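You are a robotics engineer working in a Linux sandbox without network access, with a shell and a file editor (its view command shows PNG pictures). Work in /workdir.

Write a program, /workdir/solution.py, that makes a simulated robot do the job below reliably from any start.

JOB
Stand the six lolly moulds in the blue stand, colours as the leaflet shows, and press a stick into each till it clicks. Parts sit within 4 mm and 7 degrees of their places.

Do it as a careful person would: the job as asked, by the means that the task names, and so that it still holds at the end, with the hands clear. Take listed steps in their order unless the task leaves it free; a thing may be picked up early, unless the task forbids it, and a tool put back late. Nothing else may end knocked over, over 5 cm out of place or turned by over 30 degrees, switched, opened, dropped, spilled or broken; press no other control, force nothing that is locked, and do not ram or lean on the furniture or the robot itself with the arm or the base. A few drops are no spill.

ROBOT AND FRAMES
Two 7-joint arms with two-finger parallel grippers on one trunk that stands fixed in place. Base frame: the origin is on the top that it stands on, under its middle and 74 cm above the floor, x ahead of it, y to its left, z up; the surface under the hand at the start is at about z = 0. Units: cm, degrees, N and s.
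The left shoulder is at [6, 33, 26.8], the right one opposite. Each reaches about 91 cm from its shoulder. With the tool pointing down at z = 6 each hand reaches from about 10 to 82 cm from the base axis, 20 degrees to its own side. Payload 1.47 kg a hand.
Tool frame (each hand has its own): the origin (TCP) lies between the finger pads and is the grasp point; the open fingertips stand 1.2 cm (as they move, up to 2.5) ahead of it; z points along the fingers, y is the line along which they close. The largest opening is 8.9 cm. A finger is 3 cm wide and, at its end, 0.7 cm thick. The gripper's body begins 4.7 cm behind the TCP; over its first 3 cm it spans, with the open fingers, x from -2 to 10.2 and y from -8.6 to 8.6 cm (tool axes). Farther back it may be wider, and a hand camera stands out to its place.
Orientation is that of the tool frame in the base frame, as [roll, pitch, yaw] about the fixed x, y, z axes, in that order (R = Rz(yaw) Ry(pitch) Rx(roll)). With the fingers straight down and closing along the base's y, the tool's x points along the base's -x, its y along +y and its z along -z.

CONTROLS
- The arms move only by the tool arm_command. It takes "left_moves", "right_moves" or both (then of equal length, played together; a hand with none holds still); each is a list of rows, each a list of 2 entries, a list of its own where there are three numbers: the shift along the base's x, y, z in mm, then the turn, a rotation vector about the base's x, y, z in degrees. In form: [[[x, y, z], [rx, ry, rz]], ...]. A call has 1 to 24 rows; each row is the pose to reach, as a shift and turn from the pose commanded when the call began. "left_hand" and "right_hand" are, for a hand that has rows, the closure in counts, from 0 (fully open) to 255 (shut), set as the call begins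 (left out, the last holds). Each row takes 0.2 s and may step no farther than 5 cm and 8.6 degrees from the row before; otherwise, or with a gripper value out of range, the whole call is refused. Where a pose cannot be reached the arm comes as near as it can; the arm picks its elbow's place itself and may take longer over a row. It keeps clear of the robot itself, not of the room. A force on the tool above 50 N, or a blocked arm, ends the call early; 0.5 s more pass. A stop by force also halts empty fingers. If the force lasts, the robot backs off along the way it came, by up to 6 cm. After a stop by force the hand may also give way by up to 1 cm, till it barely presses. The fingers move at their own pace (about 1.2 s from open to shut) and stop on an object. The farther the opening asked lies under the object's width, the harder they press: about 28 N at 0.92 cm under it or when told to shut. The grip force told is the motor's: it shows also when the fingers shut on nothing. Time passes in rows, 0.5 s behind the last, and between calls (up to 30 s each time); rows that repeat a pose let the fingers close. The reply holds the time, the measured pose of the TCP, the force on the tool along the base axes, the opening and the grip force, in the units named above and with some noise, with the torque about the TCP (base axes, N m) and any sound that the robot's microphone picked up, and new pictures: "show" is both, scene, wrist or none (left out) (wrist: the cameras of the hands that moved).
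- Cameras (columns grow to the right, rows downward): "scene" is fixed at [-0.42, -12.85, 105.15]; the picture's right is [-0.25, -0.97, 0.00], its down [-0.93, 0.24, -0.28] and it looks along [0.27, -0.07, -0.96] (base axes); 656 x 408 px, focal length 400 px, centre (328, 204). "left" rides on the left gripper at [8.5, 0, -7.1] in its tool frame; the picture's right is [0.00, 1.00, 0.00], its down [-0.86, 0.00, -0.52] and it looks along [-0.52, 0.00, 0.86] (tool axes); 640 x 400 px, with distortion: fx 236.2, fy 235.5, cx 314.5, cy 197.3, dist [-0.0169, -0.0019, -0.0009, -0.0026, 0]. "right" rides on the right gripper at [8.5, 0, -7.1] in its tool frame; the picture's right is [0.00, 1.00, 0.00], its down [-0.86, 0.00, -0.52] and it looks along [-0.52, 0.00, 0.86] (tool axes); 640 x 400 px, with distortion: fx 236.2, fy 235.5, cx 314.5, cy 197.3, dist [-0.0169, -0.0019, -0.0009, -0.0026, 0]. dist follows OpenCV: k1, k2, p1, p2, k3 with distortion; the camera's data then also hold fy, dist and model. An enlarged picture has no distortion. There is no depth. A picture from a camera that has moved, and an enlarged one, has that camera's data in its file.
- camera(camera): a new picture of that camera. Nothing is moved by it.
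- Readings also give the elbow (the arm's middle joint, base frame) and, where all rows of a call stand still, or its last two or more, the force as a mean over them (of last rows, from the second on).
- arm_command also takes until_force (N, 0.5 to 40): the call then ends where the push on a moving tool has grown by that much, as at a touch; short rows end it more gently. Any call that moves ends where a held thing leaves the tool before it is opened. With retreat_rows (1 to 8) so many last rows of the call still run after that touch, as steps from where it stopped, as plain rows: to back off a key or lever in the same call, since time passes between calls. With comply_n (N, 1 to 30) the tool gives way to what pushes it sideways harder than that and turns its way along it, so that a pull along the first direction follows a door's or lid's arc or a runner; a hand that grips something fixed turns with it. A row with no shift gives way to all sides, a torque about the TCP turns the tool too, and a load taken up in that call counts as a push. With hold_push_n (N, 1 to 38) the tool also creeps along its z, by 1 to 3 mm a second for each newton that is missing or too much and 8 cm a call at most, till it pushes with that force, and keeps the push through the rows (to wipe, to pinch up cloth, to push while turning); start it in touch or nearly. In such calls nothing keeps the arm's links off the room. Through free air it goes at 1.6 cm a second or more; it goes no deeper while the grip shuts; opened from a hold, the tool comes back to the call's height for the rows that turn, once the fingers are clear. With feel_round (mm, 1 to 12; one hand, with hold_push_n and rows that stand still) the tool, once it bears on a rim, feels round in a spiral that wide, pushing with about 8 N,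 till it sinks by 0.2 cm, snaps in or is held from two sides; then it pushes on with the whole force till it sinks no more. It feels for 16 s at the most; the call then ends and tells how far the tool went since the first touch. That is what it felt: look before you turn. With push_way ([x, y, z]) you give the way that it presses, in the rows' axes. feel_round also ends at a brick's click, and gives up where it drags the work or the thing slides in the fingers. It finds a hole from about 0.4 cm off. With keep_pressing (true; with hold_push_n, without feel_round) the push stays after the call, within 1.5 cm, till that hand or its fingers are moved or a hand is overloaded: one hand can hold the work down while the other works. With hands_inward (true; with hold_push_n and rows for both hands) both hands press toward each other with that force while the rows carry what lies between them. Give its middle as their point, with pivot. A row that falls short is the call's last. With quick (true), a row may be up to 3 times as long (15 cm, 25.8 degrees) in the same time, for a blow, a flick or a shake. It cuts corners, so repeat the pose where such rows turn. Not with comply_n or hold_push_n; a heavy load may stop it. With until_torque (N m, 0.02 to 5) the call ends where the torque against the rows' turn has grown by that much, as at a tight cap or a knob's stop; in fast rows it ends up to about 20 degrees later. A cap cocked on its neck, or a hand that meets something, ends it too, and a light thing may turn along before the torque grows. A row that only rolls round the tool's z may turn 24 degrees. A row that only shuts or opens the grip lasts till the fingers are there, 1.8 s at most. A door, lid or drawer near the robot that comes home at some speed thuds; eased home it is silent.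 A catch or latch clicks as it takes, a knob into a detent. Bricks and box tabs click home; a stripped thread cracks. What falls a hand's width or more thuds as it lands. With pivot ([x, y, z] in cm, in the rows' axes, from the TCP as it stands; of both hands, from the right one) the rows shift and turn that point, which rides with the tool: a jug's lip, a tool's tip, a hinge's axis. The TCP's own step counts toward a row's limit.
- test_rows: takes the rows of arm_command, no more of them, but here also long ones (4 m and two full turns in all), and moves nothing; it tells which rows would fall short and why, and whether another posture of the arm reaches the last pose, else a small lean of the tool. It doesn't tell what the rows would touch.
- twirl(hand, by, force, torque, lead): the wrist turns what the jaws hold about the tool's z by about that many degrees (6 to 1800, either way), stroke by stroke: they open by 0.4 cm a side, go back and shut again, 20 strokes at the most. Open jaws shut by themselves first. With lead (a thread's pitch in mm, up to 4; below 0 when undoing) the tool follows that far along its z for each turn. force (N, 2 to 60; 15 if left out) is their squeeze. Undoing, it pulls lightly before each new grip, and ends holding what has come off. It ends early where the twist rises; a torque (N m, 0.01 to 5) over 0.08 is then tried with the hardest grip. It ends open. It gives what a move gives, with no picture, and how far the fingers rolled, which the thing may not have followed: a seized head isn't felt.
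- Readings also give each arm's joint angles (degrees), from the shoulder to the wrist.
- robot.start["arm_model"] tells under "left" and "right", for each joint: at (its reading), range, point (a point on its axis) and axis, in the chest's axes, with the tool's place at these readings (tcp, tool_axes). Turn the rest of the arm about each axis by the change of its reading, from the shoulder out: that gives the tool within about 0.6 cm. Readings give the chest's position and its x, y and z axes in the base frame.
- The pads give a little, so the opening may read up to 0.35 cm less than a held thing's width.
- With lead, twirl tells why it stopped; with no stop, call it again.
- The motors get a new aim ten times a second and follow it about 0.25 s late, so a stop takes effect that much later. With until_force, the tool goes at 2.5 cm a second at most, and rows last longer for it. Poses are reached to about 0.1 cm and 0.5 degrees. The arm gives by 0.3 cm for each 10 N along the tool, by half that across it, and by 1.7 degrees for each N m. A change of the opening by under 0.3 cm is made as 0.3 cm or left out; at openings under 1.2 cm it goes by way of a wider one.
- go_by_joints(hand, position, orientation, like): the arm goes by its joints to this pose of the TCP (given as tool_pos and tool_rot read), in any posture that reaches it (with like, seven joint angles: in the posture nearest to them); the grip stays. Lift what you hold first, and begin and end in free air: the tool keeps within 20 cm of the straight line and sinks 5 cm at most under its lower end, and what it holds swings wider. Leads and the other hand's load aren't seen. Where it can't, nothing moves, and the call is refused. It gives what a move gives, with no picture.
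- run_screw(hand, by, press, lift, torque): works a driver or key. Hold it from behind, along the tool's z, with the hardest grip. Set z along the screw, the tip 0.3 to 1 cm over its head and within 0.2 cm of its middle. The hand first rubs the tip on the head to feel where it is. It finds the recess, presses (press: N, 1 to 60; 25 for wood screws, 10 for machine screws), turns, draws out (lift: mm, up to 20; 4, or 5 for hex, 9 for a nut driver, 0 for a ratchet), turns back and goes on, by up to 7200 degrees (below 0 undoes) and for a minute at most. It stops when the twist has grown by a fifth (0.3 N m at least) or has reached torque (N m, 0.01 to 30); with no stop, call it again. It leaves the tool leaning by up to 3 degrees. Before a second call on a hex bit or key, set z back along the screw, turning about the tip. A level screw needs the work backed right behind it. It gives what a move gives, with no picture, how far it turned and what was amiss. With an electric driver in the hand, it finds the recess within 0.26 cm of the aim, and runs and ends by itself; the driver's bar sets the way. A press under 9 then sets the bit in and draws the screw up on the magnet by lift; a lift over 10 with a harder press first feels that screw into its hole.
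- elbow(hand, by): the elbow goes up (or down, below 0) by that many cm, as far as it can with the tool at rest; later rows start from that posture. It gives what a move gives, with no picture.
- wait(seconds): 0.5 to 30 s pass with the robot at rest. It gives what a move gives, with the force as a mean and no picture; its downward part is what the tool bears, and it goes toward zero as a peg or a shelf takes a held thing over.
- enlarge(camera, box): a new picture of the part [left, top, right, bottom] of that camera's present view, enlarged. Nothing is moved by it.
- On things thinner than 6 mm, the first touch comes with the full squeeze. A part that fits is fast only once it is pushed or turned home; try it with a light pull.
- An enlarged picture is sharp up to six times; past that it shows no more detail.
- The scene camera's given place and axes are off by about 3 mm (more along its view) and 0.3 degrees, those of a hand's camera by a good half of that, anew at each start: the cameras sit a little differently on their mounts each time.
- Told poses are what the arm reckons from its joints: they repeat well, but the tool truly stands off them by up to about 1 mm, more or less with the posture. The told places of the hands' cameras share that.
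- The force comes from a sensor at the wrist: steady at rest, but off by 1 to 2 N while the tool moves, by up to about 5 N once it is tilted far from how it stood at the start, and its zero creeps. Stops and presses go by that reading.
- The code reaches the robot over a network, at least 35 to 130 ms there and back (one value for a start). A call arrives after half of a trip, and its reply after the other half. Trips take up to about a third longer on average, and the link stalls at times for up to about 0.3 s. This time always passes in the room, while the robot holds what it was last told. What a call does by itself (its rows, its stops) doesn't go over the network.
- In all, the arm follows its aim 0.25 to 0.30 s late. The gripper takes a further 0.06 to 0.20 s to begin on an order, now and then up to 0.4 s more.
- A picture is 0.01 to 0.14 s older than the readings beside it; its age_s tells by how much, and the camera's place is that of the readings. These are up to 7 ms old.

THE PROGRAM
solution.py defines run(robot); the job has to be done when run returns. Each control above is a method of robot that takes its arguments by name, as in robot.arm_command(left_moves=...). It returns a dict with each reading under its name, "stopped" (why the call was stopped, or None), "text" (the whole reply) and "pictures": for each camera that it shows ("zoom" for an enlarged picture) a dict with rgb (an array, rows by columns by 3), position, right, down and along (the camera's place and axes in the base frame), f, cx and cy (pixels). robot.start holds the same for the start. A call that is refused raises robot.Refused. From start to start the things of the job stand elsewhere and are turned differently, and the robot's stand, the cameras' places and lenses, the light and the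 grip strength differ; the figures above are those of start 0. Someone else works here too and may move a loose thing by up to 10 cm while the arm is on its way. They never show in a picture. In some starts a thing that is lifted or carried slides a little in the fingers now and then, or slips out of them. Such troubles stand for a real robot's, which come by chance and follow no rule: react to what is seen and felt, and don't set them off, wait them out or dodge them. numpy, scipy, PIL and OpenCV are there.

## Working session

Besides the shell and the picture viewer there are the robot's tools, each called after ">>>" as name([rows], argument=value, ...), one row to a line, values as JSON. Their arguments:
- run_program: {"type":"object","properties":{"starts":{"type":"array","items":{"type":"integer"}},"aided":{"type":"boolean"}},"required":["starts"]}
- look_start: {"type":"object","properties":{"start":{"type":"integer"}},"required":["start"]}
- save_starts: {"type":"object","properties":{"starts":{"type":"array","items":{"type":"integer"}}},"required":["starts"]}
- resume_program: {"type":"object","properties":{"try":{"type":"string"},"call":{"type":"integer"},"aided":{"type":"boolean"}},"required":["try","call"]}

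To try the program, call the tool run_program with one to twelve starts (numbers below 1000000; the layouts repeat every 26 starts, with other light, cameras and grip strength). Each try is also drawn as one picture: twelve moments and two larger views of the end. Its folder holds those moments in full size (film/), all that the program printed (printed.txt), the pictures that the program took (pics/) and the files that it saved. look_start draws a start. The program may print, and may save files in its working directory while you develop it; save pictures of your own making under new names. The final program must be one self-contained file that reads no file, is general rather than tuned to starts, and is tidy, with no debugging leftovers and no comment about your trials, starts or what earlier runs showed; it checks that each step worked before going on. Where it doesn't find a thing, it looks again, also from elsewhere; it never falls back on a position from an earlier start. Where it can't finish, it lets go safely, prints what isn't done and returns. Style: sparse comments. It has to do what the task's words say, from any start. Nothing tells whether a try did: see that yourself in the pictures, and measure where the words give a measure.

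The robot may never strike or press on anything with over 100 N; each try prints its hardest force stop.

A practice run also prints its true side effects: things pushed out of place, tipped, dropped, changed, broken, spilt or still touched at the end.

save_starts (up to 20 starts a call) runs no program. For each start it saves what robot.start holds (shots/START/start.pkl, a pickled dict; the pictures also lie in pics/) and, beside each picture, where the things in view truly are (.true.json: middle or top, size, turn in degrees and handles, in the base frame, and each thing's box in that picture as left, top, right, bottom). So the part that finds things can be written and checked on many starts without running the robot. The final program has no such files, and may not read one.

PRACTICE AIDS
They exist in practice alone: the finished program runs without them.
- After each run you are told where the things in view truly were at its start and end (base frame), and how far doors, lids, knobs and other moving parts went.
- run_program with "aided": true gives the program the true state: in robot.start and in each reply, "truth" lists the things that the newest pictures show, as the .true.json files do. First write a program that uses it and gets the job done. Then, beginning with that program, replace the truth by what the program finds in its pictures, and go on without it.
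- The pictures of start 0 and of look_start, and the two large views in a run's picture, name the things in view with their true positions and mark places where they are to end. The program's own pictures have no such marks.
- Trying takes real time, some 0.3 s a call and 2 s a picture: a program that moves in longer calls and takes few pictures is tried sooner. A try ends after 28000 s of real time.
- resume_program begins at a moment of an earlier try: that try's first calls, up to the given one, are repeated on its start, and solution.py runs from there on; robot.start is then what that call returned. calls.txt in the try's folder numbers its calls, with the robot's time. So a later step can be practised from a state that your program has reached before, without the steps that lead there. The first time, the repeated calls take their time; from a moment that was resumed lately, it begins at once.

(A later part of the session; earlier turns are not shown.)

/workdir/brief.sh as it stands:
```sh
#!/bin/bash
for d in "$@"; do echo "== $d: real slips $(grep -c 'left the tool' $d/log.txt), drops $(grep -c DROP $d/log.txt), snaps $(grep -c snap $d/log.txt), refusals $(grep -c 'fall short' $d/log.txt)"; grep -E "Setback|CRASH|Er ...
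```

>>> run_program(starts=[52,79,54,81,82,83,58,59,65,47,50,51])

```text
start 52: the program ran to its end; ended at 655 s after 340 calls; force stops 0; side effects: none; picture: runs/027_start52/film.png
truly, at the start (base frame, cm): lolly stand middle [27.8, -29.0, 1.8], turned -90.0 degrees; carrot lolly mould middle [32.2, -3.3, 4.5], turned -91.0 degrees; mango lolly mould middle [32.0, -10.8, 4.5], turned -91.0 degrees; berry lolly mould middle [32.3, 4.2, 4.5], turned -91.0 degrees; carrot lolly mould middle [11.7, 3.8, 4.0], turned 87.0 degrees; mango lolly mould middle [10.2, -5.4, 4.0], turned -54.0 degrees; berry lolly mould middle [21.0, 6.2, 4.5], turned -42.0 degrees; lolly stick middle [29.5, -47.9, 2.6], turned -100.0 degrees; lolly stick middle [25.9, -54.6, 2.6], turned 168.0 degrees; lolly stick middle [28.0, -64.9, 6.0], turned -102.0 degrees; lolly stick middle [11.1, -51.1, 2.1], turned -93.0 degrees; lolly stick middle [19.7, -55.6, 6.0], turned -102.0 degrees; lolly stick middle [18.2, -62.9, 6.0], turned -102.0 degrees; smoothie lollies leaflet middle [50.3, -26.3, 13.3], turned -90.0 degrees; white mould tray middle [27.2, -3.2, 0.7], turned -91.0 degrees; white stick tray middle [24.6, -56.6, 3.1], turned -102.0 degrees
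truly, at the end (base frame, cm): lolly stand middle [27.8, -28.9, 1.8], turned -90.0 degrees; carrot lolly mould middle [31.4, -21.8, 4.8], turned -90.0 degrees; mango lolly mould middle [31.4, -29.0, 4.8], turned -90.0 degrees; berry lolly mould middle [24.2, -36.1, 4.8], turned -90.0 degrees; carrot lolly mould middle [24.2, -21.8, 4.8], turned 90.0 degrees; mango lolly mould middle [24.1, -28.9, 4.8], turned -90.0 degrees; berry lolly mould middle [31.4, -36.2, 4.8], turned -90.0 degrees; lolly stick middle [24.2, -21.8, 7.9], turned 90.0 degrees; lolly stick middle [24.1, -28.9, 7.9], turned -90.0 degrees; lolly stick middle [31.4, -29.0, 7.9], turned -89.0 degrees; lolly stick middle [24.2, -36.1, 7.9], turned -90.0 degrees; lolly stick middle [31.4, -36.2, 7.9], turned -89.0 degrees; lolly stick middle [31.4, -21.8, 7.9], turned -89.0 degrees; white stick tray middle [24.6, -56.6, 3.1], turned -102.0 degrees
cpu 50 pics 55

start 79: the program ran to its end; ended at 733 s after 369 calls; force stops 0; side effects: none; picture: runs/027_start79/film.png
truly, at the start (base frame, cm): lolly stand middle [35.3, -30.3, 1.8], turned 28.0 degrees; carrot lolly mould middle [43.8, -1.9, 4.5], turned 92.0 degrees; mango lolly mould middle [40.4, -10.8, 4.5], turned -95.0 degrees; berry lolly mould middle [44.0, 6.1, 4.5], turned -100.0 degrees; carrot lolly mould middle [35.5, -6.8, 4.5], turned -125.0 degrees; mango lolly mould middle [37.3, 5.3, 4.5], turned -31.0 degrees; berry lolly mould middle [27.8, -3.0, 4.5], turned 42.0 degrees; lolly stick middle [42.1, -46.2, 2.6], turned -164.0 degrees; lolly stick middle [29.5, -67.0, 2.6], turned 14.0 degrees; lolly stick middle [37.5, -63.6, 2.6], turned -49.0 degrees; lolly stick middle [33.6, -48.0, 2.6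], turned 45.0 degrees; lolly stick middle [30.8, -56.5, 6.0], turned -90.0 degrees; lolly stick middle [22.7, -46.5, 2.1], turned -116.0 degrees; white mould tray middle [36.0, -2.9, 0.7], turned -95.0 degrees; smoothie lollies leaflet middle [60.9, -29.0, 13.3], turned -92.0 degrees
truly, at the end (base frame, cm): lolly stand middle [35.3, -30.3, 1.8], turned 28.0 degrees; carrot lolly mould middle [43.4, -30.1, 4.8], turned 28.0 degrees; mango lolly mould middle [33.5, -27.1, 4.8], turned -152.0 degrees; berry lolly mould middle [30.7, -36.9, 4.8], turned -152.0 degrees; carrot lolly mould middle [40.0, -23.7, 4.8], turned -152.0 degrees; mango lolly mould middle [37.0, -33.4, 4.8], turned -152.0 degrees; berry lolly mould middle [27.2, -30.5, 4.8], turned 28.0 degrees; lolly stick middle [37.0, -33.4, 7.9], turned 28.0 degrees; lolly stick middle [30.7, -36.9, 7.9], turned 28.0 degrees; lolly stick middle [40.0, -23.7, 7.9], turned -152.0 degrees; lolly stick middle [27.2, -30.5, 7.9], turned 29.0 degrees; lolly stick middle [43.4, -30.1, 7.9], turned 28.0 degrees; lolly stick middle [33.5, -27.1, 7.9], turned 28.0 degrees; white stick tray middle [35.8, -56.2, 3.1], turned -90.0 degrees
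cpu 54 pics 57

start 54: the program ran to its end; ended at 743 s after 380 calls; force stops 0; side effects: none; picture: runs/027_start54/film.png
truly, at the start (base frame, cm): lolly stand middle [40.6, -20.5, 1.8], turned -144.0 degrees; carrot lolly mould middle [27.7, 2.8, 4.5], turned 139.0 degrees; mango lolly mould middle [22.1, -16.2, 4.0], turned 130.0 degrees; berry lolly mould middle [19.8, 14.7, 4.5], turned -65.0 degrees; carrot lolly mould middle [15.6, 8.6, 4.5], turned -49.0 degrees; mango lolly mould middle [9.8, 2.5, 4.5], turned 66.0 degrees; berry lolly mould middle [21.3, 0.7, 4.5], turned 77.0 degrees; lolly stick middle [56.4, -27.0, 6.0], turned -45.0 degrees; lolly stick middle [57.7, -35.5, 2.6], turned -164.0 degrees; lolly stick middle [67.0, -37.6, 6.0], turned -45.0 degrees; lolly stick middle [41.6, -38.3, 2.1], turned -85.0 degrees; lolly stick middle [52.8, -41.3, 2.5], turned -106.0 degrees; lolly stick middle [60.0, -44.7, 6.0], turned -45.0 degrees; white stick tray middle [58.2, -35.8, 3.1], turned -45.0 degrees; smoothie lollies leaflet middle [60.2, -0.9, 13.3], turned -42.0 degrees; white mould tray middle [19.5, 4.5, 0.7], turned -45.0 degrees
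truly, at the end (base frame, cm): lolly stand middle [40.6, -20.5, 1.8], turned -144.0 degrees; carrot lolly mould middle [32.7, -21.7, 4.8], turned 36.0 degrees; mango lolly mould middle [38.6, -17.5, 4.8], turned 36.0 degrees; berry lolly mould middle [48.5, -19.1, 4.8], turned -144.0 degrees; carrot lolly mould middle [36.9, -27.6, 4.8], turned 36.0 degrees; mango lolly mould middle [42.7, -23.4, 4.8], turned 36.0 degrees; berry lolly mould middle [44.4, -13.3, 4.8], turned 36.0 degrees; lolly stick middle [32.7, -21.7, 7.9], turned 36.0 degrees; lolly stick middle [48.5, -19.1, 7.9], turned 36.0 degrees; lolly stick middle [38.6, -17.5, 7.9], turned 36.0 degrees; lolly stick middle [36.9, -27.6, 7.9], turned 36.0 degrees; lolly stick middle [42.7, -23.4, 7.9], turned -144.0 degrees; lolly stick middle [44.4, -13.3, 7.9], turned 36.0 degrees
Setback: the stick has left the hand.
cpu 83 pics 65

start 81: the program ran to its end; ended at 710 s after 359 calls; force stops 0; side effects: none; picture: runs/027_start81/film.png
truly, at the start (base frame, cm): lolly stand middle [37.4, -27.5, 1.8], turned -7.0 degrees; carrot lolly mould middle [42.5, -0.1, 4.5], turned -94.0 degrees; mango lolly mould middle [41.9, -7.6, 4.5], turned -94.0 degrees; berry lolly mould middle [43.1, 7.4, 4.5], turned -94.0 degrees; carrot lolly mould middle [20.8, -8.1, 4.0], turned -83.0 degrees; mango lolly mould middle [29.3, -6.1, 4.5], turned -126.0 degrees; berry lolly mould middle [36.8, -0.6, 4.5], turned -76.0 degrees; lolly stick middle [19.6, -53.4, 2.1], turned -41.0 degrees; lolly stick middle [34.9, -58.8, 2.6], turned 9.0 degrees; lolly stick middle [34.6, -64.0, 3.8], turned 96.0 degrees; lolly stick middle [28.4, -49.9, 6.0], turned -86.0 degrees; lolly stick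 middle [29.0, -57.4, 6.0], turned -86.0 degrees; lolly stick middle [34.9, -47.4, 2.6], turned -83.0 degrees; white mould tray middle [37.6, 0.3, 0.7], turned -94.0 degrees; white stick tray middle [34.0, -57.0, 3.1], turned -86.0 degrees; smoothie lollies leaflet middle [61.6, -31.7, 13.3], turned -92.0 degrees
truly, at the end (base frame, cm): lolly stand middle [37.4, -27.5, 1.8], turned -7.0 degrees; carrot lolly mould middle [29.8, -30.2, 4.8], turned 173.0 degrees; mango lolly mould middle [36.9, -31.1, 4.8], turned 172.0 degrees; berry lolly mould middle [44.1, -31.9, 4.8], turned 173.0 degrees; carrot lolly mould middle [30.8, -23.0, 4.8], turned -7.0 degrees; mango lolly mould middle [37.9, -23.9, 4.8], turned 173.0 degrees; berry lolly mould middle [44.9, -24.8, 4.8], turned 173.0 degrees; lolly stick middle [44.1, -31.9, 7.9], turned -7.0 degrees; lolly stick middle [36.9, -31.1, 7.9], turned -7.0 degrees; lolly stick middle [29.8, -30.2, 7.9], turned -7.0 degrees; lolly stick middle [37.9, -23.9, 7.9], turned -7.0 degrees; lolly stick middle [30.8, -23.0, 7.9], turned -7.0 degrees; lolly stick middle [44.9, -24.8, 7.9], turned -7.0 degrees; white stick tray middle [34.0, -57.0, 3.1], turned -86.0 degrees
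cpu 50 pics 56

start 82: the program ran to its end; ended at 1026 s after 520 calls; force stops 0; side effects: none; picture: runs/027_start82/film.png
truly, at the start (base frame, cm): lolly stand middle [32.1, -22.5, 1.8], turned -85.0 degrees; carrot lolly mould middle [36.7, 4.1, 4.5], turned 164.0 degrees; mango lolly mould middle [39.0, -4.4, 4.5], turned -92.0 degrees; berry lolly mould middle [39.0, 10.4, 4.5], turned 156.0 degrees; carrot lolly mould middle [16.6, 6.8, 4.0], turned 47.0 degrees; mango lolly mould middle [18.1, -0.6, 4.0], turned -99.0 degrees; berry lolly mould middle [27.1, -0.1, 4.5], turned 49.0 degrees; lolly stick middle [38.6, -40.6, 2.6], turned 7.0 degrees; lolly stick middle [33.8, -48.7, 2.6], turned 179.0 degrees; lolly stick middle [36.1, -59.2, 6.0], turned -92.0 degrees; lolly stick middle [18.7, -46.7, 1.8], turned 85.0 degrees; lolly stick middle [26.3, -51.4, 6.0], turned -92.0 degrees; lolly stick middle [28.8, -56.3, 2.6], turned 168.0 degrees; white mould tray middle [30.8, 3.5, 0.7], turned -90.0 degrees; white stick tray middle [31.3, -51.6, 3.1], turned -92.0 degrees; smoothie lollies leaflet middle [56.6, -24.9, 13.3], turned -92.0 degrees
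truly, at the end (base frame, cm): lolly stand middle [32.1, -22.5, 1.8], turned -85.0 degrees; carrot lolly mould middle [27.9, -15.5, 4.8], turned 95.0 degrees; mango lolly mould middle [35.6, -22.2, 4.8], turned -85.0 degrees; berry lolly mould middle [36.3, -29.4, 4.8], turned 95.0 degrees; carrot lolly mould middle [35.1, -15.0, 4.8], turned 95.0 degrees; mango lolly mould middle [28.6, -22.8, 4.8], turned -85.0 degrees; berry lolly mould middle [29.1, -30.0, 4.8], turned 95.0 degrees; lolly stick middle [36.3, -29.4, 7.9], turned 94.0 degrees; lolly stick middle [27.9, -15.5, 7.9], turned 94.0 degrees; lolly stick middle [35.1, -15.0, 7.9], turned -84.0 degrees; lolly stick middle [28.6, -22.8, 7.9], turned 95.0 degrees; lolly stick middle [35.6, -22.2, 7.9], turned -84.0 degrees; lolly stick middle [29.1, -30.0, 7.9], turned 95.0 degrees; white stick tray middle [31.3, -51.6, 3.1], turned -92.0 degrees
Setback: the mould has left the hand.
Setback: the mould has left the hand.
Setback: the stick has left the hand.
cpu 105 pics 87

start 83: the program ran to its end; ended at 1049 s after 537 calls; force stops 0; side effects: none; picture: runs/027_start83/film.png
truly, at the start (base frame, cm): lolly stand middle [36.8, -28.7, 1.8], turned -90.0 degrees; carrot lolly mould middle [40.8, -1.5, 4.5], turned -90.0 degrees; mango lolly mould middle [43.6, -10.5, 4.5], turned 128.0 degrees; berry lolly mould middle [40.8, 6.0, 4.5], turned -90.0 degrees; carrot lolly mould middle [35.5, -2.3, 4.5], turned 90.0 degrees; mango lolly mould middle [28.7, 2.1, 4.5], turned -178.0 degrees; berry lolly mould middle [20.4, -0.4, 4.0], turned 103.0 degrees; lolly stick middle [37.0, -54.2, 2.6], turned -180.0 degrees; lolly stick middle [36.5, -66.2, 2.6], turned -98.0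 degrees; lolly stick middle [32.5, -46.3, 2.6], turned 177.0 degrees; lolly stick middle [27.3, -49.5, 2.5], turned -141.0 degrees; lolly stick middle [28.3, -59.5, 2.6], turned -2.0 degrees; lolly stick middle [29.2, -63.9, 6.0], turned -93.0 degrees; white mould tray middle [35.8, -1.5, 0.7], turned -90.0 degrees; smoothie lollies leaflet middle [60.2, -29.2, 13.3], turned -93.0 degrees; white stick tray middle [34.6, -56.7, 3.1], turned -93.0 degrees
truly, at the end (base frame, cm): lolly stand middle [36.8, -28.7, 1.8], turned -90.0 degrees; carrot lolly mould middle [40.4, -21.5, 4.8], turned -90.0 degrees; mango lolly mould middle [33.1, -28.7, 4.8], turned 91.0 degrees; berry lolly mould middle [40.4, -35.9, 4.8], turned -90.0 degrees; carrot lolly mould middle [33.2, -21.5, 4.8], turned 90.0 degrees; mango lolly mould middle [40.4, -28.6, 4.8], turned -90.0 degrees; berry lolly mould middle [33.3, -35.8, 4.8], turned 90.0 degrees; lolly stick middle [33.2, -21.5, 7.9], turned 91.0 degrees; lolly stick middle [40.4, -35.9, 7.9], turned 90.0 degrees; lolly stick middle [33.1, -28.7, 7.9], turned -89.0 degrees; lolly stick middle [33.3, -35.8, 7.9], turned 89.0 degrees; lolly stick middle [40.4, -28.6, 7.9], turned -88.0 degrees; lolly stick middle [40.4, -21.5, 7.9], turned -89.0 degrees; white stick tray middle [34.6, -56.7, 3.1], turned -93.0 degrees
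Setback: the fingers met something on their way to the stick.
Setback: the stick has left the hand.
cpu 102 pics 90

start 58: the program ran to its end; ended at 700 s after 350 calls; force stops 0; side effects: none; picture: runs/027_start58/film.png
truly, at the start (base frame, cm): lolly stand middle [36.9, -30.1, 1.8], turned -91.0 degrees; carrot lolly mould middle [26.5, -18.0, 4.0], turned 90.0 degrees; mango lolly mould middle [40.3, -1.0, 4.5], turned -175.0 degrees; berry lolly mould middle [40.0, 6.8, 4.5], turned -67.0 degrees; carrot lolly mould middle [22.5, 3.3, 4.0], turned -122.0 degrees; mango lolly mould middle [32.7, -1.0, 4.5], turned 42.0 degrees; berry lolly mould middle [27.9, -7.2, 4.5], turned 178.0 degrees; lolly stick middle [41.4, -49.3, 6.0], turned -93.0 degrees; lolly stick middle [35.6, -57.6, 2.6], turned -32.0 degrees; lolly stick middle [40.6, -64.3, 6.0], turned -93.0 degrees; lolly stick middle [23.8, -47.8, 1.8], turned 85.0 degrees; lolly stick middle [34.0, -51.1, 2.6], turned -11.0 degrees; lolly stick middle [26.3, -62.2, 2.8], turned -83.0 degrees; white mould tray middle [35.8, -1.5, 0.7], turned -90.0 degrees; white stick tray middle [36.0, -56.5, 3.1], turned -93.0 degrees; smoothie lollies leaflet middle [61.1, -25.7, 13.3], turned -89.0 degrees
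truly, at the end (base frame, cm): lolly stand middle [36.9, -30.2, 1.8], turned -91.0 degrees; carrot lolly mould middle [33.4, -23.0, 4.8], turned 89.0 degrees; mango lolly mould middle [33.3, -30.2, 4.8], turned -91.0 degrees; berry lolly mould middle [40.4, -37.5, 4.8], turned -91.0 degrees; carrot lolly mould middle [40.6, -23.1, 4.8], turned -91.0 degrees; mango lolly mould middle [40.5, -30.3, 4.8], turned 89.0 degrees; berry lolly mould middle [33.2, -37.3, 4.8], turned -91.0 degrees; lolly stick middle [40.6, -23.1, 7.9], turned -91.0 degrees; lolly stick middle [33.3, -30.2, 7.9], turned 89.0 degrees; lolly stick middle [40.5, -30.3, 7.9], turned -91.0 degrees; lolly stick middle [33.4, -23.0, 7.9], turned 90.0 degrees; lolly stick middle [33.2, -37.3, 7.9], turned 89.0 degrees; lolly stick middle [40.4, -37.5, 7.9], turned 89.0 degrees; white stick tray middle [36.0, -56.5, 3.1], turned -93.0 degrees
cpu 51 pics 56

start 59: the program ran to its end; ended at 746 s after 377 calls; force stops 0; side effects: none; picture: runs/027_start59/film.png
truly, at the start (base frame, cm): lolly stand middle [35.1, -27.5, 1.8], turned -85.0 degrees; carrot lolly mould middle [40.8, -1.5, 4.5], turned -90.0 degrees; mango lolly mould middle [43.4, -11.6, 4.5], turned -19.0 degrees; berry lolly mould middle [40.8, 6.0, 4.5], turned -90.0 degrees; carrot lolly mould middle [20.2, -9.6, 4.0], turned -70.0 degrees; mango lolly mould middle [26.9, -4.4, 4.5], turned 102.0 degrees; berry lolly mould middle [34.2, -2.4, 4.5], turned 36.0 degrees; lolly stick middle [36.0, -48.4, 2.6], turned -24.0 degrees; lolly stick middle [33.6, -65.6, 2.6], turned 116.0 degrees; lolly stick middle [42.5, -63.3, 6.0], turned -119.0 degrees; lolly stick middle [29.1, -45.4, 2.7],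 turned 179.0 degrees; lolly stick middle [13.4, -54.5, 2.8], turned 178.0 degrees; lolly stick middle [42.5, -45.4, 2.7], turned -176.0 degrees; white mould tray middle [35.8, -1.5, 0.7], turned -90.0 degrees; smoothie lollies leaflet middle [61.3, -23.6, 13.3], turned -88.0 degrees; white stick tray middle [35.8, -56.5, 3.1], turned -90.0 degrees
truly, at the end (base frame, cm): lolly stand middle [35.1, -27.5, 1.8], turned -85.0 degrees; carrot lolly mould middle [31.0, -20.7, 4.8], turned -85.0 degrees; mango lolly mould middle [38.8, -27.2, 4.8], turned -86.0 degrees; berry lolly mould middle [32.2, -35.0, 4.8], turned -85.0 degrees; carrot lolly mould middle [38.2, -20.0, 4.8], turned -85.0 degrees; mango lolly mould middle [31.5, -27.9, 4.8], turned 95.0 degrees; berry lolly mould middle [39.4, -34.4, 4.8], turned 95.0 degrees; lolly stick middle [31.0, -20.7, 7.9], turned 95.0 degrees; lolly stick middle [39.4, -34.4, 7.9], turned 95.0 degrees; lolly stick middle [38.2, -20.0, 7.9], turned -85.0 degrees; lolly stick middle [32.2, -35.0, 7.9], turned -85.0 degrees; lolly stick middle [38.8, -27.2, 7.9], turned -85.0 degrees; lolly stick middle [31.5, -27.9, 7.9], turned 95.0 degrees; white stick tray middle [35.7, -56.5, 3.1], turned -90.0 degrees
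cpu 53 pics 56

start 65: the program ran to its end; ended at 696 s after 373 calls; force stops 0; side effects: none; picture: runs/027_start65/film.png
truly, at the start (base frame, cm): lolly stand middle [30.9, -1.5, 1.8], turned -9.0 degrees; carrot lolly mould middle [40.8, 28.5, 4.5], turned -90.0 degrees; mango lolly mould middle [40.8, 21.0, 4.5], turned -90.0 degrees; berry lolly mould middle [42.6, 35.3, 4.5], turned 110.0 degrees; carrot lolly mould middle [30.2, 29.9, 4.5], turned 163.0 degrees; mango lolly mould middle [20.4, 28.2, 4.0], turned -103.0 degrees; berry lolly mould middle [27.7, 35.8, 4.5], turned 172.0 degrees; lolly stick middle [38.7, -19.5, 6.0], turned -86.0 degrees; lolly stick middle [40.8, -30.9, 2.6], turned -118.0 degrees; lolly stick middle [35.7, -35.6, 2.6], turned 167.0 degrees; lolly stick middle [28.8, -20.2, 6.0], turned -86.0 degrees; lolly stick middle [27.5, -27.3, 6.0], turned -118.0 degrees; lolly stick middle [29.8, -35.2, 6.0], turned -86.0 degrees; white stick tray middle [34.3, -27.4, 3.1], turned -86.0 degrees; smoothie lollies leaflet middle [61.8, 6.9, 13.3], turned -88.0 degrees; white mould tray middle [35.8, 28.5, 0.7], turned -90.0 degrees
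truly, at the end (base frame, cm): lolly stand middle [30.9, -1.5, 1.8], turned -9.0 degrees; carrot lolly mould middle [24.4, 3.1, 4.8], turned -9.0 degrees; mango lolly mould middle [31.5, 2.0, 4.8], turned -9.0 degrees; berry lolly mould middle [38.6, 1.0, 4.8], turned 171.0 degrees; carrot lolly mould middle [23.3, -3.9, 4.8], turned 171.0 degrees; mango lolly mould middle [30.4, -5.1, 4.8], turned 171.0 degrees; berry lolly mould middle [37.4, -6.2, 4.8], turned 171.0 degrees; lolly stick middle [24.4, 3.1, 7.9], turned -9.0 degrees; lolly stick middle [37.4, -6.2, 7.9], turned 170.0 degrees; lolly stick middle [30.4, -5.1, 7.9], turned 171.0 degrees; lolly stick middle [31.5, 2.0, 7.9], turned -8.0 degrees; lolly stick middle [23.3, -3.9, 7.9], turned 171.0 degrees; lolly stick middle [38.6, 1.0, 7.9], turned -8.0 degrees; white mould tray middle [35.8, 28.5, 0.7], turned -90.0 degrees
Setback: the mould has left the hand.
Setback: the stick has left the hand.
cpu 68 pics 65

start 47: the program ran to its end; ended at 701 s after 345 calls; force stops 0; side effects: none; picture: runs/027_start47/film.png
truly, at the start (base frame, cm): lolly stand middle [38.4, -19.4, 1.8], turned -83.0 degrees; carrot lolly mould middle [42.4, 6.5, 4.5], turned 77.0 degrees; mango lolly mould middle [25.7, -6.9, 4.0], turned -41.0 degrees; berry lolly mould middle [43.5, 19.8, 4.5], turned -37.0 degrees; carrot lolly mould middle [19.4, 0.1, 4.0], turned -88.0 degrees; mango lolly mould middle [37.3, 0.1, 4.5], turned -7.0 degrees; berry lolly mould middle [19.1, 9.0, 4.0], turned -25.0 degrees; lolly stick middle [37.7, -37.0, 2.6], turned 99.0 degrees; lolly stick middle [37.4, -46.6, 2.6], turned -45.0 degrees; lolly stick middle [40.8, -54.0, 6.0], turned -90.0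 degrees; lolly stick middle [22.1, -39.0, 2.1], turned -17.0 degrees; lolly stick middle [30.8, -46.5, 6.0], turned -90.0 degrees; lolly stick middle [26.2, -55.6, 2.5], turned 57.0 degrees; smoothie lollies leaflet middle [60.0, -17.3, 13.3], turned -89.0 degrees; white mould tray middle [36.5, 10.3, 0.7], turned -88.0 degrees; white stick tray middle [35.8, -46.5, 3.1], turned -90.0 degrees
truly, at the end (base frame, cm): lolly stand middle [38.4, -19.4, 1.8], turned -83.0 degrees; carrot lolly mould middle [34.0, -12.7, 4.8], turned 97.0 degrees; mango lolly mould middle [34.9, -19.9, 4.8], turned -83.0 degrees; berry lolly mould middle [35.8, -27.1, 4.8], turned -83.0 degrees; carrot lolly mould middle [41.2, -11.9, 4.8], turned -83.0 degrees; mango lolly mould middle [42.0, -19.1, 4.8], turned -83.0 degrees; berry lolly mould middle [42.9, -26.2, 4.8], turned -83.0 degrees; lolly stick middle [42.9, -26.2, 7.9], turned 98.0 degrees; lolly stick middle [34.0, -12.7, 7.9], turned 97.0 degrees; lolly stick middle [41.2, -11.9, 7.9], turned -83.0 degrees; lolly stick middle [35.8, -27.1, 7.9], turned 97.0 degrees; lolly stick middle [42.0, -19.1, 7.9], turned -83.0 degrees; lolly stick middle [34.9, -19.9, 7.9], turned 97.0 degrees; white stick tray middle [35.8, -46.5, 3.1], turned -90.0 degrees
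cpu 49 pics 55

start 50: the program ran to its end; ended at 650 s after 328 calls; force stops 0; side effects: none; picture: runs/027_start50/film.png
truly, at the start (base frame, cm): lolly stand middle [36.2, -28.8, 1.8], turned -126.0 degrees; carrot lolly mould middle [39.7, -4.7, 4.5], turned 109.0 degrees; mango lolly mould middle [40.2, -11.5, 4.5], turned 8.0 degrees; berry lolly mould middle [44.3, 3.8, 4.5], turned -119.0 degrees; carrot lolly mould middle [33.5, -9.7, 4.5], turned 101.0 degrees; mango lolly mould middle [34.7, 4.6, 4.5], turned -156.0 degrees; berry lolly mould middle [20.0, -8.6, 4.0], turned -22.0 degrees; lolly stick middle [40.6, -49.2, 6.0], turned -87.0 degrees; lolly stick middle [41.0, -56.7, 6.0], turned -87.0 degrees; lolly stick middle [41.3, -64.2, 6.0], turned -87.0 degrees; lolly stick middle [34.2, -52.9, 2.6], turned 102.0 degrees; lolly stick middle [30.0, -61.8, 2.5], turned -105.0 degrees; lolly stick middle [22.9, -53.9, 2.1], turned -105.0 degrees; white stick tray middle [36.0, -56.9, 3.1], turned -87.0 degrees; white mould tray middle [35.8, -1.5, 0.7], turned -90.0 degrees; smoothie lollies leaflet middle [61.1, -26.1, 13.3], turned -91.0 degrees
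truly, at the end (base frame, cm): lolly stand middle [36.2, -28.8, 1.8], turned -126.0 degrees; carrot lolly mould middle [43.4, -25.0, 4.8], turned 54.0 degrees; mango lolly mould middle [33.3, -26.8, 4.8], turned 54.0 degrees; berry lolly mould middle [35.0, -36.8, 4.8], turned -126.0 degrees; carrot lolly mould middle [37.5, -20.8, 4.8], turned 54.0 degrees; mango lolly mould middle [39.2, -30.9, 4.8], turned -126.0 degrees; berry lolly mould middle [29.1, -32.6, 4.8], turned 53.0 degrees; lolly stick middle [39.2, -30.9, 7.9], turned -125.0 degrees; lolly stick middle [35.0, -36.8, 7.9], turned -126.0 degrees; lolly stick middle [43.4, -25.0, 7.9], turned 54.0 degrees; lolly stick middle [37.5, -20.8, 7.9], turned -126.0 degrees; lolly stick middle [29.1, -32.6, 7.9], turned -126.0 degrees; lolly stick middle [33.3, -26.8, 7.9], turned 54.0 degrees; white stick tray middle [36.0, -56.9, 3.1], turned -87.0 degrees
cpu 49 pics 54

start 51: the program ran to its end; ended at 1099 s after 577 calls; force stops 0; side effects: none; picture: runs/027_start51/film.png
truly, at the start (base frame, cm): lolly stand middle [37.7, -28.6, 1.8], turned -87.0 degrees; carrot lolly mould middle [40.0, -2.2, 4.5], turned 177.0 degrees; mango lolly mould middle [40.8, -9.0, 4.5], turned -90.0 degrees; berry lolly mould middle [40.8, 6.0, 4.5], turned -90.0 degrees; carrot lolly mould middle [30.1, -2.8, 4.5], turned -46.0 degrees; mango lolly mould middle [20.5, 5.8, 4.0], turned 17.0 degrees; berry lolly mould middle [20.1, -9.6, 4.0], turned 47.0 degrees; lolly stick middle [21.8, -49.8, 1.8], turned 62.0 degrees; lolly stick middle [40.7, -53.5, 2.6], turned -126.0 degrees; lolly stick middle [36.5, -63.9, 2.6], turned -50.0 degrees; lolly stick middle [33.4, -46.5, 2.6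], turned 47.0 degrees; lolly stick middle [34.3, -57.3, 2.6], turned 10.0 degrees; lolly stick middle [26.9, -64.6, 2.6], turned 52.0 degrees; white mould tray middle [35.8, -1.5, 0.7], turned -90.0 degrees; smoothie lollies leaflet middle [61.9, -25.9, 13.3], turned -90.0 degrees; white stick tray middle [35.8, -56.5, 3.1], turned -90.0 degrees
truly, at the end (base frame, cm): lolly stand middle [37.7, -28.8, 1.8], turned -87.0 degrees; carrot lolly mould middle [33.7, -21.8, 4.8], turned 93.0 degrees; mango lolly mould middle [34.1, -29.0, 4.8], turned -87.0 degrees; berry lolly mould middle [41.7, -35.7, 4.8], turned -87.0 degrees; carrot lolly mould middle [40.9, -21.4, 4.8], turned -87.0 degrees; mango lolly mould middle [41.4, -28.6, 4.8], turned 93.0 degrees; berry lolly mould middle [34.4, -36.1, 4.8], turned 93.0 degrees; lolly stick middle [41.4, -28.6, 7.9], turned -87.0 degrees; lolly stick middle [34.4, -36.1, 7.9], turned 93.0 degrees; lolly stick middle [33.7, -21.8, 7.9], turned 93.0 degrees; lolly stick middle [34.1, -29.0, 7.9], turned 93.0 degrees; lolly stick middle [41.7, -35.7, 7.9], turned 93.0 degrees; lolly stick middle [40.9, -21.4, 7.9], turned 94.0 degrees; white stick tray middle [35.8, -56.5, 3.1], turned -90.0 degrees
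Setback: the stick has left the hand.
Setback: the stick has left the hand.
Setback: the stick has left the hand.
Setback: the stick has left the hand.
cpu 117 pics 97
```

```bash
cd /workdir && N=8 ./brief.sh runs/027_start* ; ls runs/027_start51 runs/027_start51/film; cat runs/027_start51/printed.txt
```

```text
== runs/027_start47: real slips 0, drops 0, snaps 6, refusals 0
== runs/027_start50: real slips 0, drops 0, snaps 6, refusals 0
== runs/027_start51: real slips 4, drops 0, snaps 6, refusals 0
== runs/027_start52: real slips 0, drops 0, snaps 6, refusals 0
== runs/027_start54: real slips 1, drops 0, snaps 6, refusals 0
      1    #177 right uf 5 row 13 : the held thing left the tool;  [] [32.63, -21.79, 16.26] [0.1, 0.1, 0.1] w 0.0
== runs/027_start58: real slips 0, drops 0, snaps 6, refusals 0
== runs/027_start59: real slips 0, drops 0, snaps 6, refusals 0
== runs/027_start65: real slips 2, drops 0, snaps 6, refusals 0
== runs/027_start79: real slips 0, drops 0, snaps 6, refusals 0
== runs/027_start81: real slips 0, drops 0, snaps 6, refusals 0
== runs/027_start82: real slips 3, drops 0, snaps 6, refusals 0
== runs/027_start83: real slips 1, drops 0, snaps 6, refusals 0
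      1    #256 left uf 6 row 15 :  [] [32.93, 10.79, 14.64] [0.1, 1.1, 0.8] w 2.81
      1 Setback: the fingers met something on their way to the stick.
      1 #270 PUT (13.97 11.99 14.38 y180 t179.8)
      1 #484 PUT (13.99 11.94 13.09 y-180 t179.8)
runs/027_start51:
calls.txt
film
film.png
log.pkl
log.txt
moves.txt
pics
printed.txt
solution.py

runs/027_start51/film:
00_0s.png
01_45s.png
02_76s.png
03_127s.png
04_189s.png
05_266s.png
06_333s.png
07_466s.png
08_644s.png
09_845s.png
10_942s.png
11_1099s.png
Setback: the stick has left the hand.
Setback: the stick has left the hand.
Setback: the stick has left the hand.
Setback: the stick has left the hand.
cpu 117 pics 97
```

View /workdir/runs/027_start81/film.png

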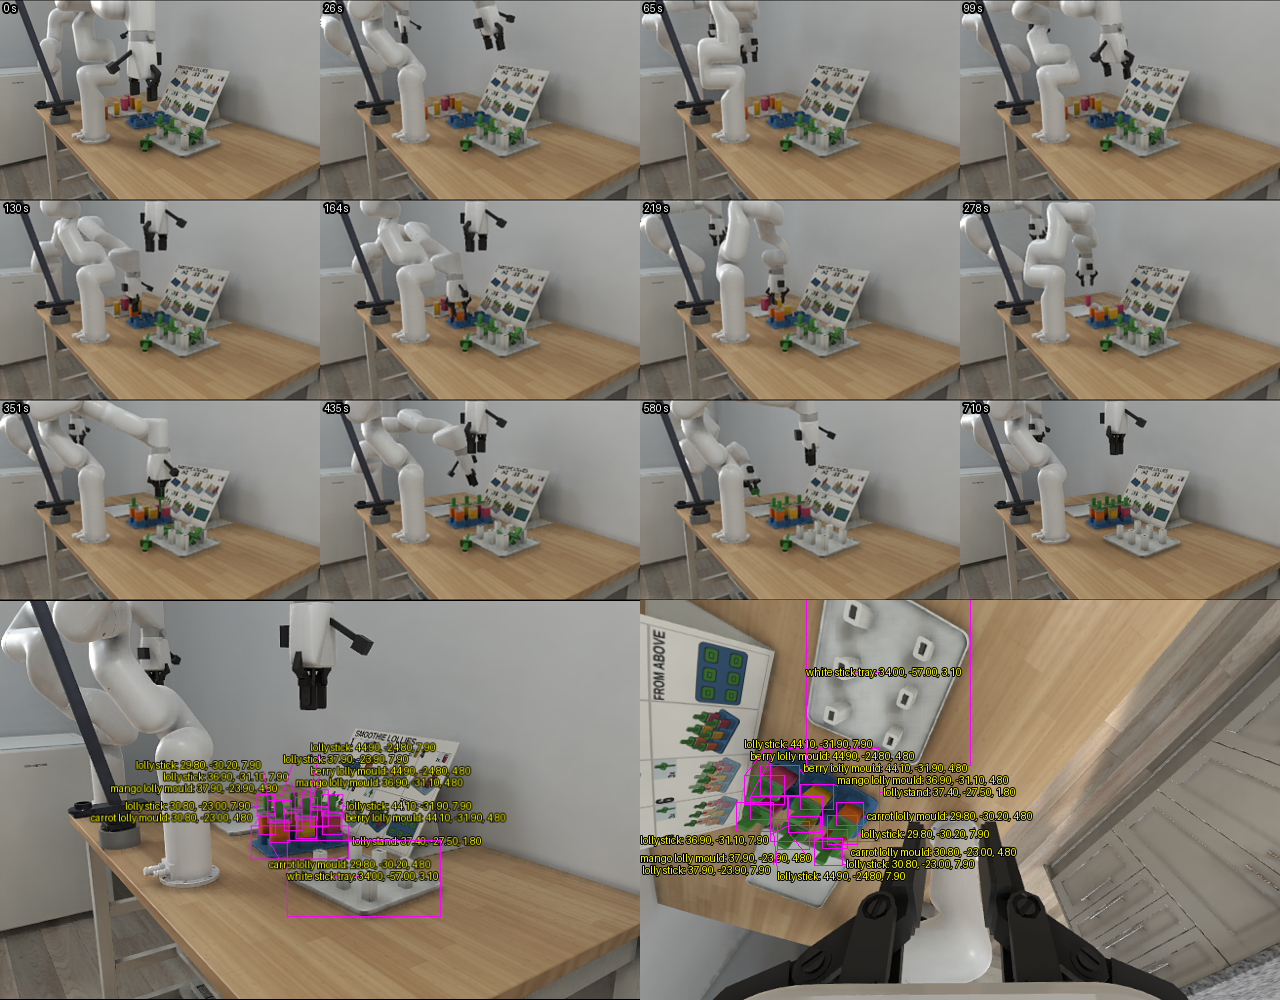

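```bash
cd /workdir && awk '/^#2[3-9][0-9] |^   #2[3-9][0-9] |^Setback/' runs/027_start83/log.txt | cut -c1-210 | head -40; echo ......; awk '/^#4[4-9][0-9] |^   #4[4-9][0-9] |^#5[0-9][0-9] /' runs/027_start83/log.txt | cut -c1-210 | head -40; grep -E "^#25[0-9] " runs/027_start83/moves.txt | cut -c1-200
```

```text
#234 held right top d [-0.02  0.03  0.35] [-0.  -0.6 -0. ]  1 St0.60
#234 stand True (36.72 -28.60 0.05 y-90 t0.2) St0.49
#234 seat mould 2 [ 0.07  0.02 -0.  ]  Mo0.38
#234 aim 2 (40.45 -35.93 12.32 y-90 t179.6) 
   #237 right uf 4 row 14 :  [] [40.53, -35.93, 12.35] [-0.6, 0.2, 1.0] w 1.21
   #238 right uf 13 row 9 :  ['heard: snap'] [40.5, -35.92, 12.25] [-1.0, 0.2, 1.8] w 1.21
#241 stand True (36.76 -28.63 0.09 y-90 t0.2) St0.51
#241 seat stick 2 [ 0.02  0.   -0.01]  St0.53
#241 ======== done stick 2 True clock 466.2
#244 follow stick True (32.49 -45.44 2.35 y177 t108.0)  sup 18.5 left 0.0 St0.55 St0.43 St0.50
#247 closed right flange 5.0 open 6.7 cost 0.64 room 0.74 w 5.0 (32.52 -44.76 4.20 y-93 t168.0) j [-31, -7, 2, 160, 20, 33, 46]
#254 held right flange d [ 1.04 -0.01  0.51] [  0.3 -15.1   1.2]  1 St0.39
   #256 left uf 6 row 15 :  [] [32.93, 10.79, 14.64] [0.1, 1.1, 0.8] w 2.81
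Setback: the fingers met something on their way to the stick.
   #268 right uf 3 row 8 :  [] [14.05, 12.03, 5.48] [-0.3, 0.0, 0.7] w 5.0
#270 PUT (13.97 11.99 14.38 y180 t179.8)
#285 found stick [ 15.26  49.03 -66.15 -37.46] 
Setback: the stick has left the hand.
......
#457 stand True (36.80 -28.76 0.15 y-90 t0.2) St0.14 St0.32
#471 found stick [ 26.2  56.2 -32.8  -2.8] 
#474 follow stick True (41.30 -17.06 2.62 y-142 t97.2)  sup 21.6 left 0.0 St0.50
#477 closed right handle 2.2 open 3.9 cost 1.27 room 0.43 w 2.23 (39.29 -14.16 4.15 y133 t164.9) j [37, 11, -3, 136, -11, 45, -88]
   #482 right uf 3 row 14 :  [] [14.02, 12.05, 4.1] [0.3, -0.4, 0.4] w 2.2
#484 PUT (13.99 11.94 13.09 y-180 t179.8)
#502 found stick [ 6.14 30.14  0.04 24.04] 
#506 follow stick True (16.01 12.07 1.70 y-91 t109.6)  sup 17.4 left 0.0 St0.53
#509 closed left blade 1.15 open 2.8 cost 0.80 room 1.00 w 1.21 (19.82 11.97 4.48 y-1 t169.7) j [31, -15, 22, 166, 24, 36, 32]
#516 held left blade d [ 0.35  0.03 -0.14] [ 0.4 -1.6  1.1]  1 St0.60
#519 closed right top 1.2 open 2.8 cost 0.00 room 1.00 w 1.21 (38.92 3.64 14.36 y-1 t121.4) j [44, 3, -10, 141, 99, 45, -49]
#527 held right top d [-0.07 -0.02 -0.03] [-0.1 -0.6 -0.2]  1 St0.54
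#527 stand True (36.81 -28.75 0.13 y-90 t0.1) St0.49
#527 seat mould 5 [-0.08  0.01 -0.  ]  Mo0.44
#527 aim 5 (33.30 -35.77 12.05 y89 t179.6) 
#534 stand True (36.80 -28.77 0.12 y-90 t0.1) St0.52
#534 seat stick 5 [-0.07  0.03 -0.03]  St0.40
#534 ======== done stick 5 True clock 1042.0
#250 right 21 [32.48, 3.01, 23.16] [145.0, 54.0, -119.6] j[3, -15, 28, 146, 84, 62, 77] el[3, -31, 56] w5.0 F[-1.1, -2.7, 0.5]
#251 right 4 [32.06, 5.15, 13.14] [140.5, 53.3, -123.4] j[5, 6, 31, 144, 94, 52, 60] el[13, -30, 56] w5.0 F[-1.5, -2.8, 0.8]
#253 left 13 [33.69, 16.57, 17.19] [120.2, 22.5, 0.2] j[-37, -10, 30, 151, 61, 83, -30] el[7, 30, 56] w2.81 F[0.6, 0.4, 0.2]
#255 left 4 [34.69, 15.19, 18.8] [135.1, 23.2, -0.5] j[-34, -14, 35, 144, 53, 81, -17] el[5, 29, 56] w2.81 F[0.1, 0.4, 0.5]
#256 left 19 [32.93, 10.79, 14.64] [134.9, 23.2, -0.5] j[-29, -11, 40, 149, 61, 71, -19] el[6, 29, 56] w2.81 F[0.1, 1.1, 0.8]
#257 left 2 [34.58, 15.25, 18.86] [134.9, 23.2, -0.5] j[-32, -14, 34, 144, 53, 81, -17] el[5, 29, 56] w2.81 F[0.3, 0.5, -0.4]
#258 right 1 [31.99, 4.9, 12.87] [140.8, 52.8, -123.3] j[5, 6, 31, 145, 93, 52, 60] el[13, -30, 55] w5.0 F[-1.3, -2.4, 0.6]
#259 elbow left [34.6, 15.25, 18.82] j[3, -12, 0, 145, 48, 75, -13] like [  3. -12.   0. 145.  48.  75. -13.] from [34.57 15.24 18.85] clock 499.2 None
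```

```bash
cd /workdir && for d in runs/027_start51 runs/027_start82 runs/027_start65 runs/027_start54 runs/027_start83; do echo $d; grep -B3 "left the tool" $d/log.txt | grep -E "closed|left the tool" | cut -c1-150; done; cat dev/lib.py | head -60
```

```text
runs/027_start51
#197 closed right flange 5.0 open 6.7 cost 1.11 room 0.64 w 4.99 (23.29 -50.47 4.18 y-28 t165.0) j [-32, -9, -10, 161, -7, 42, -8]
   #200 right uf None row 15 : the held thing left the tool;  ['heard: thud'] [26.6, -27.88, 18.97] [0.3, 0.1, 0.9] w 1.36
#235 closed right blade 1.15 open 2.8 cost 0.99 room 0.75 w 1.2 (35.59 -10.57 4.74 y77 t155.5) j [52, 18, -17, 126, 11, 61, -47]
   #238 right uf None row 11 : the held thing left the tool;  ['heard: thud'] [21.41, 7.8, 17.59] [0.0, 0.1, 0.7] w 0.0
#392 closed right blade 1.15 open 2.1 cost 1.21 room 0.37 w 1.2 (31.43 -44.69 5.08 y-43 t175.9) j [-11, -12, -14, 163, -4, 32, 20]
#402 closed left top 1.2 open 2.8 cost 0.60 room 1.00 w 1.2 (33.04 10.38 14.43 y4 t126.3) j [21, -9, -9, 153, 63, 61, -18]
   #409 left uf None row 15 : the held thing left the tool;  ['heard: thud'] [39.7, -7.19, 28.36] [-0.2, -0.8, 0.1] w 0.0
#446 closed right flange 5.0 open 6.7 cost 0.40 room 0.79 w 4.99 (43.47 -4.52 3.89 y-3 t176.3) j [8, 20, 29, 129, -23, 31, 58]
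#456 closed left top 1.2 open 2.8 cost 0.60 room 1.00 w 1.2 (39.07 8.67 13.42 y2 t128.1) j [36, -5, -19, 150, 77, 48, -42]
   #463 left uf None row 17 : the held thing left the tool;  ['heard: thud'] [39.46, -17.29, 28.95] [0.2, -0.4, 0.7] w 0.0
runs/027_start82
#112 closed left top 3.1 open 4.9 cost 0.00 room 1.00 w 3.05 (18.07 -0.82 7.41 y-99 t179.2) j [53, -4, 17, 151, 1, 33, -29]
   #113 left uf None row 10 : the held thing left the tool;  [] [18.03, -0.8, 19.09] [0.0, 0.1, -0.3] w 2.45
#139 closed left body 2.9269230769230767 open 4.6 cost 0.49 room 1.00 w 3.0 (16.60 -7.46 4.73 y-106 t175.4) j [54, 9, 21, 140, -15, 29, -17]
   #140 left uf None row 6 : the held thing left the tool;  [] [16.64, -7.45, 9.17] [0.4, 0.0, 0.1] w 2.28
#312 closed right flange 5.0 open 6.7 cost 0.40 room 0.33 w 4.99 (33.95 -47.57 3.90 y-91 t176.6) j [-36, -6, 10, 161, -5, 22, 69]
#322 closed left top 1.2 open 2.8 cost 0.00 room 1.00 w 1.2 (38.87 15.42 13.12 y1 t126.3) j [42, -8, -39, 152, 67, 54, -48]
   #331 left uf None row 19 : the held thing left the tool;  [] [28.02, -15.16, 23.96] [-0.3, 0.6, -0.5] w 0.0
runs/027_start65
#116 closed left top 4.4 open 5.4 cost 1.58 room 1.00 w 4.32 (20.80 28.13 7.05 y-13 t158.0) j [25, -29, -10, 170, -3, 59, 7]
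   #119 left uf None row 12 : the held thing left the tool;  ['heard: thud'] [32.24, 4.97, 22.31] [-0.5, -0.4, 0.2] w 3.75
#324 closed right blade 1.15 open 2.8 cost 1.43 room 1.00 w 1.2 (44.89 -33.18 4.85 y-28 t176.6) j [-17, 6, 16, 143, 0, 33, 26]
   #325 right uf None row 9 : the held thing left the tool;  [] [44.97, -33.11, 14.04] [-0.8, -0.3, -0.1] w 0.0
runs/027_start54
   #177 right uf 5 row 13 : the held thing left the tool;  [] [32.63, -21.79, 16.26] [0.1, 0.1, 0.1] w 0.0
runs/027_start83
#399 closed right handle 2.2 open 3.9 cost 0.84 room 0.30 w 2.2 (24.29 -45.84 4.02 y-51 t172.2) j [-30, -19, -6, 171, -1, 35, 15]
#409 closed left blade 0.3 open 2.0 cost 0.18 room 1.00 w 0.32 (43.33 0.34 13.50 y-12 t136.5) j [35, 5, -5, 134, 71, 39, -43]
   #416 left uf None row 14 : the held thing left the tool;  ['heard: thud'] [40.09, 2.46, 11.5] [0.8, 0.4, 0.4] w 0.0
import glob,sys,os
sys.path.insert(0,'/workdir/dev')
for _f in sorted(glob.glob('/workdir/dev/p[0-9]*.py')):
    exec(compile(open(_f).read(),_f,'exec'))
from data import *
from sheet import sheet
from PIL import Image
import time
def views(d,*tags):
    if 'mount' not in d:
        raw={h:[View(l['pic'],l['tool'],l['width']) for l in d['log'] if l['tag']=='far' and l['hand']==h] for h in ('left','right')}
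        d['mount']={h:(colour_cast([View(l['pic'],l['tool'],l['width']) for l in d['log'] if l['tag']=='fingers' and l['hand']==h]),mount_error(v)) for h,v in raw.items()}
    return [View(l['pic'],l['tool'],l['width'],*d['mount'][l['hand']]) for l in d['log'] if l['tag'] in tags]
def draw(v,things,occ=(),k=1,col=(255,0,0)):
    im=cv2.resize(np.uint8(np.minimum(v.rgb,255)),None,fx=k,fy=k,interpolation=cv2.INTER_CUBIC)
    for t in things:
        p=np.vstack([e[0] for e in t.contours(v)+t.creases(v)]); p=p[v.sees(p,[o for o in occ if o is not t or t.loops])]
        for u in (v.project(p)+.5)*k-.5: cv2.circle(im,tuple(np.int32(np.rint(u*8))),6,col,-1,shift=3)
    return im
def crop(v,im,pt,r,k=1):
    u=(v.project(np.array(pt))+.5)*k; r=r*v.scale(np.array(pt))*k
    return cv2.getRectSubPix(im,(int(3.2*r),int(2*r)),tuple(map(float,u)))
def xyyaw(m): return np.round([*m[:3,3],heading(m[:3,0]),tilt(m)],2)
np.set_printoptions(precision=2,suppress=True,linewidth=160)
import pickle
def runlog(d):
    L=pickle.load(open(glob.glob('/workdir/runs/'+d+'*/log.pkl')[0] if '_start' not in d else '/workdir/runs/'+d+'/log.pkl','rb'))
    return {l['n']:l for l in L}
def V(l):
    p=dict(l['pic']); p['rgb']=cv2.imdecode(p['rgb'],1)[...,::-1]
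    return View(p,l['tool'],l['width'])
def things_of(l): return [globals()[n](m) for n,m in l['things']]
def held_of(l): return [globals()[p](t@ih) for t,w,p,ih in l['arms'] if p]
def grey(m): return np.uint8(np.repeat(np.clip(m,0,1)[...,None]*255,3,2))
def save(ims,name,cols=2,w=640):
    ims=[cv2.resize(i,(w,int(w*i.shape[0]/i.shape[1])),interpolation=cv2.INTER_AREA) for i in ims]
    h=max(i.shape[0] for i in ims); rows=(len(ims)+cols-1)//cols
    S=np.zeros((rows*h,cols*w,3),np.uint8)
    for k,i in enumerate(ims): S[k//cols*h:k//cols*h+i.shape[0],k%cols*w:k%cols*w+w]=i
    Image.fromarray(S).save('/workdir/viz/'+name+'.png')
```

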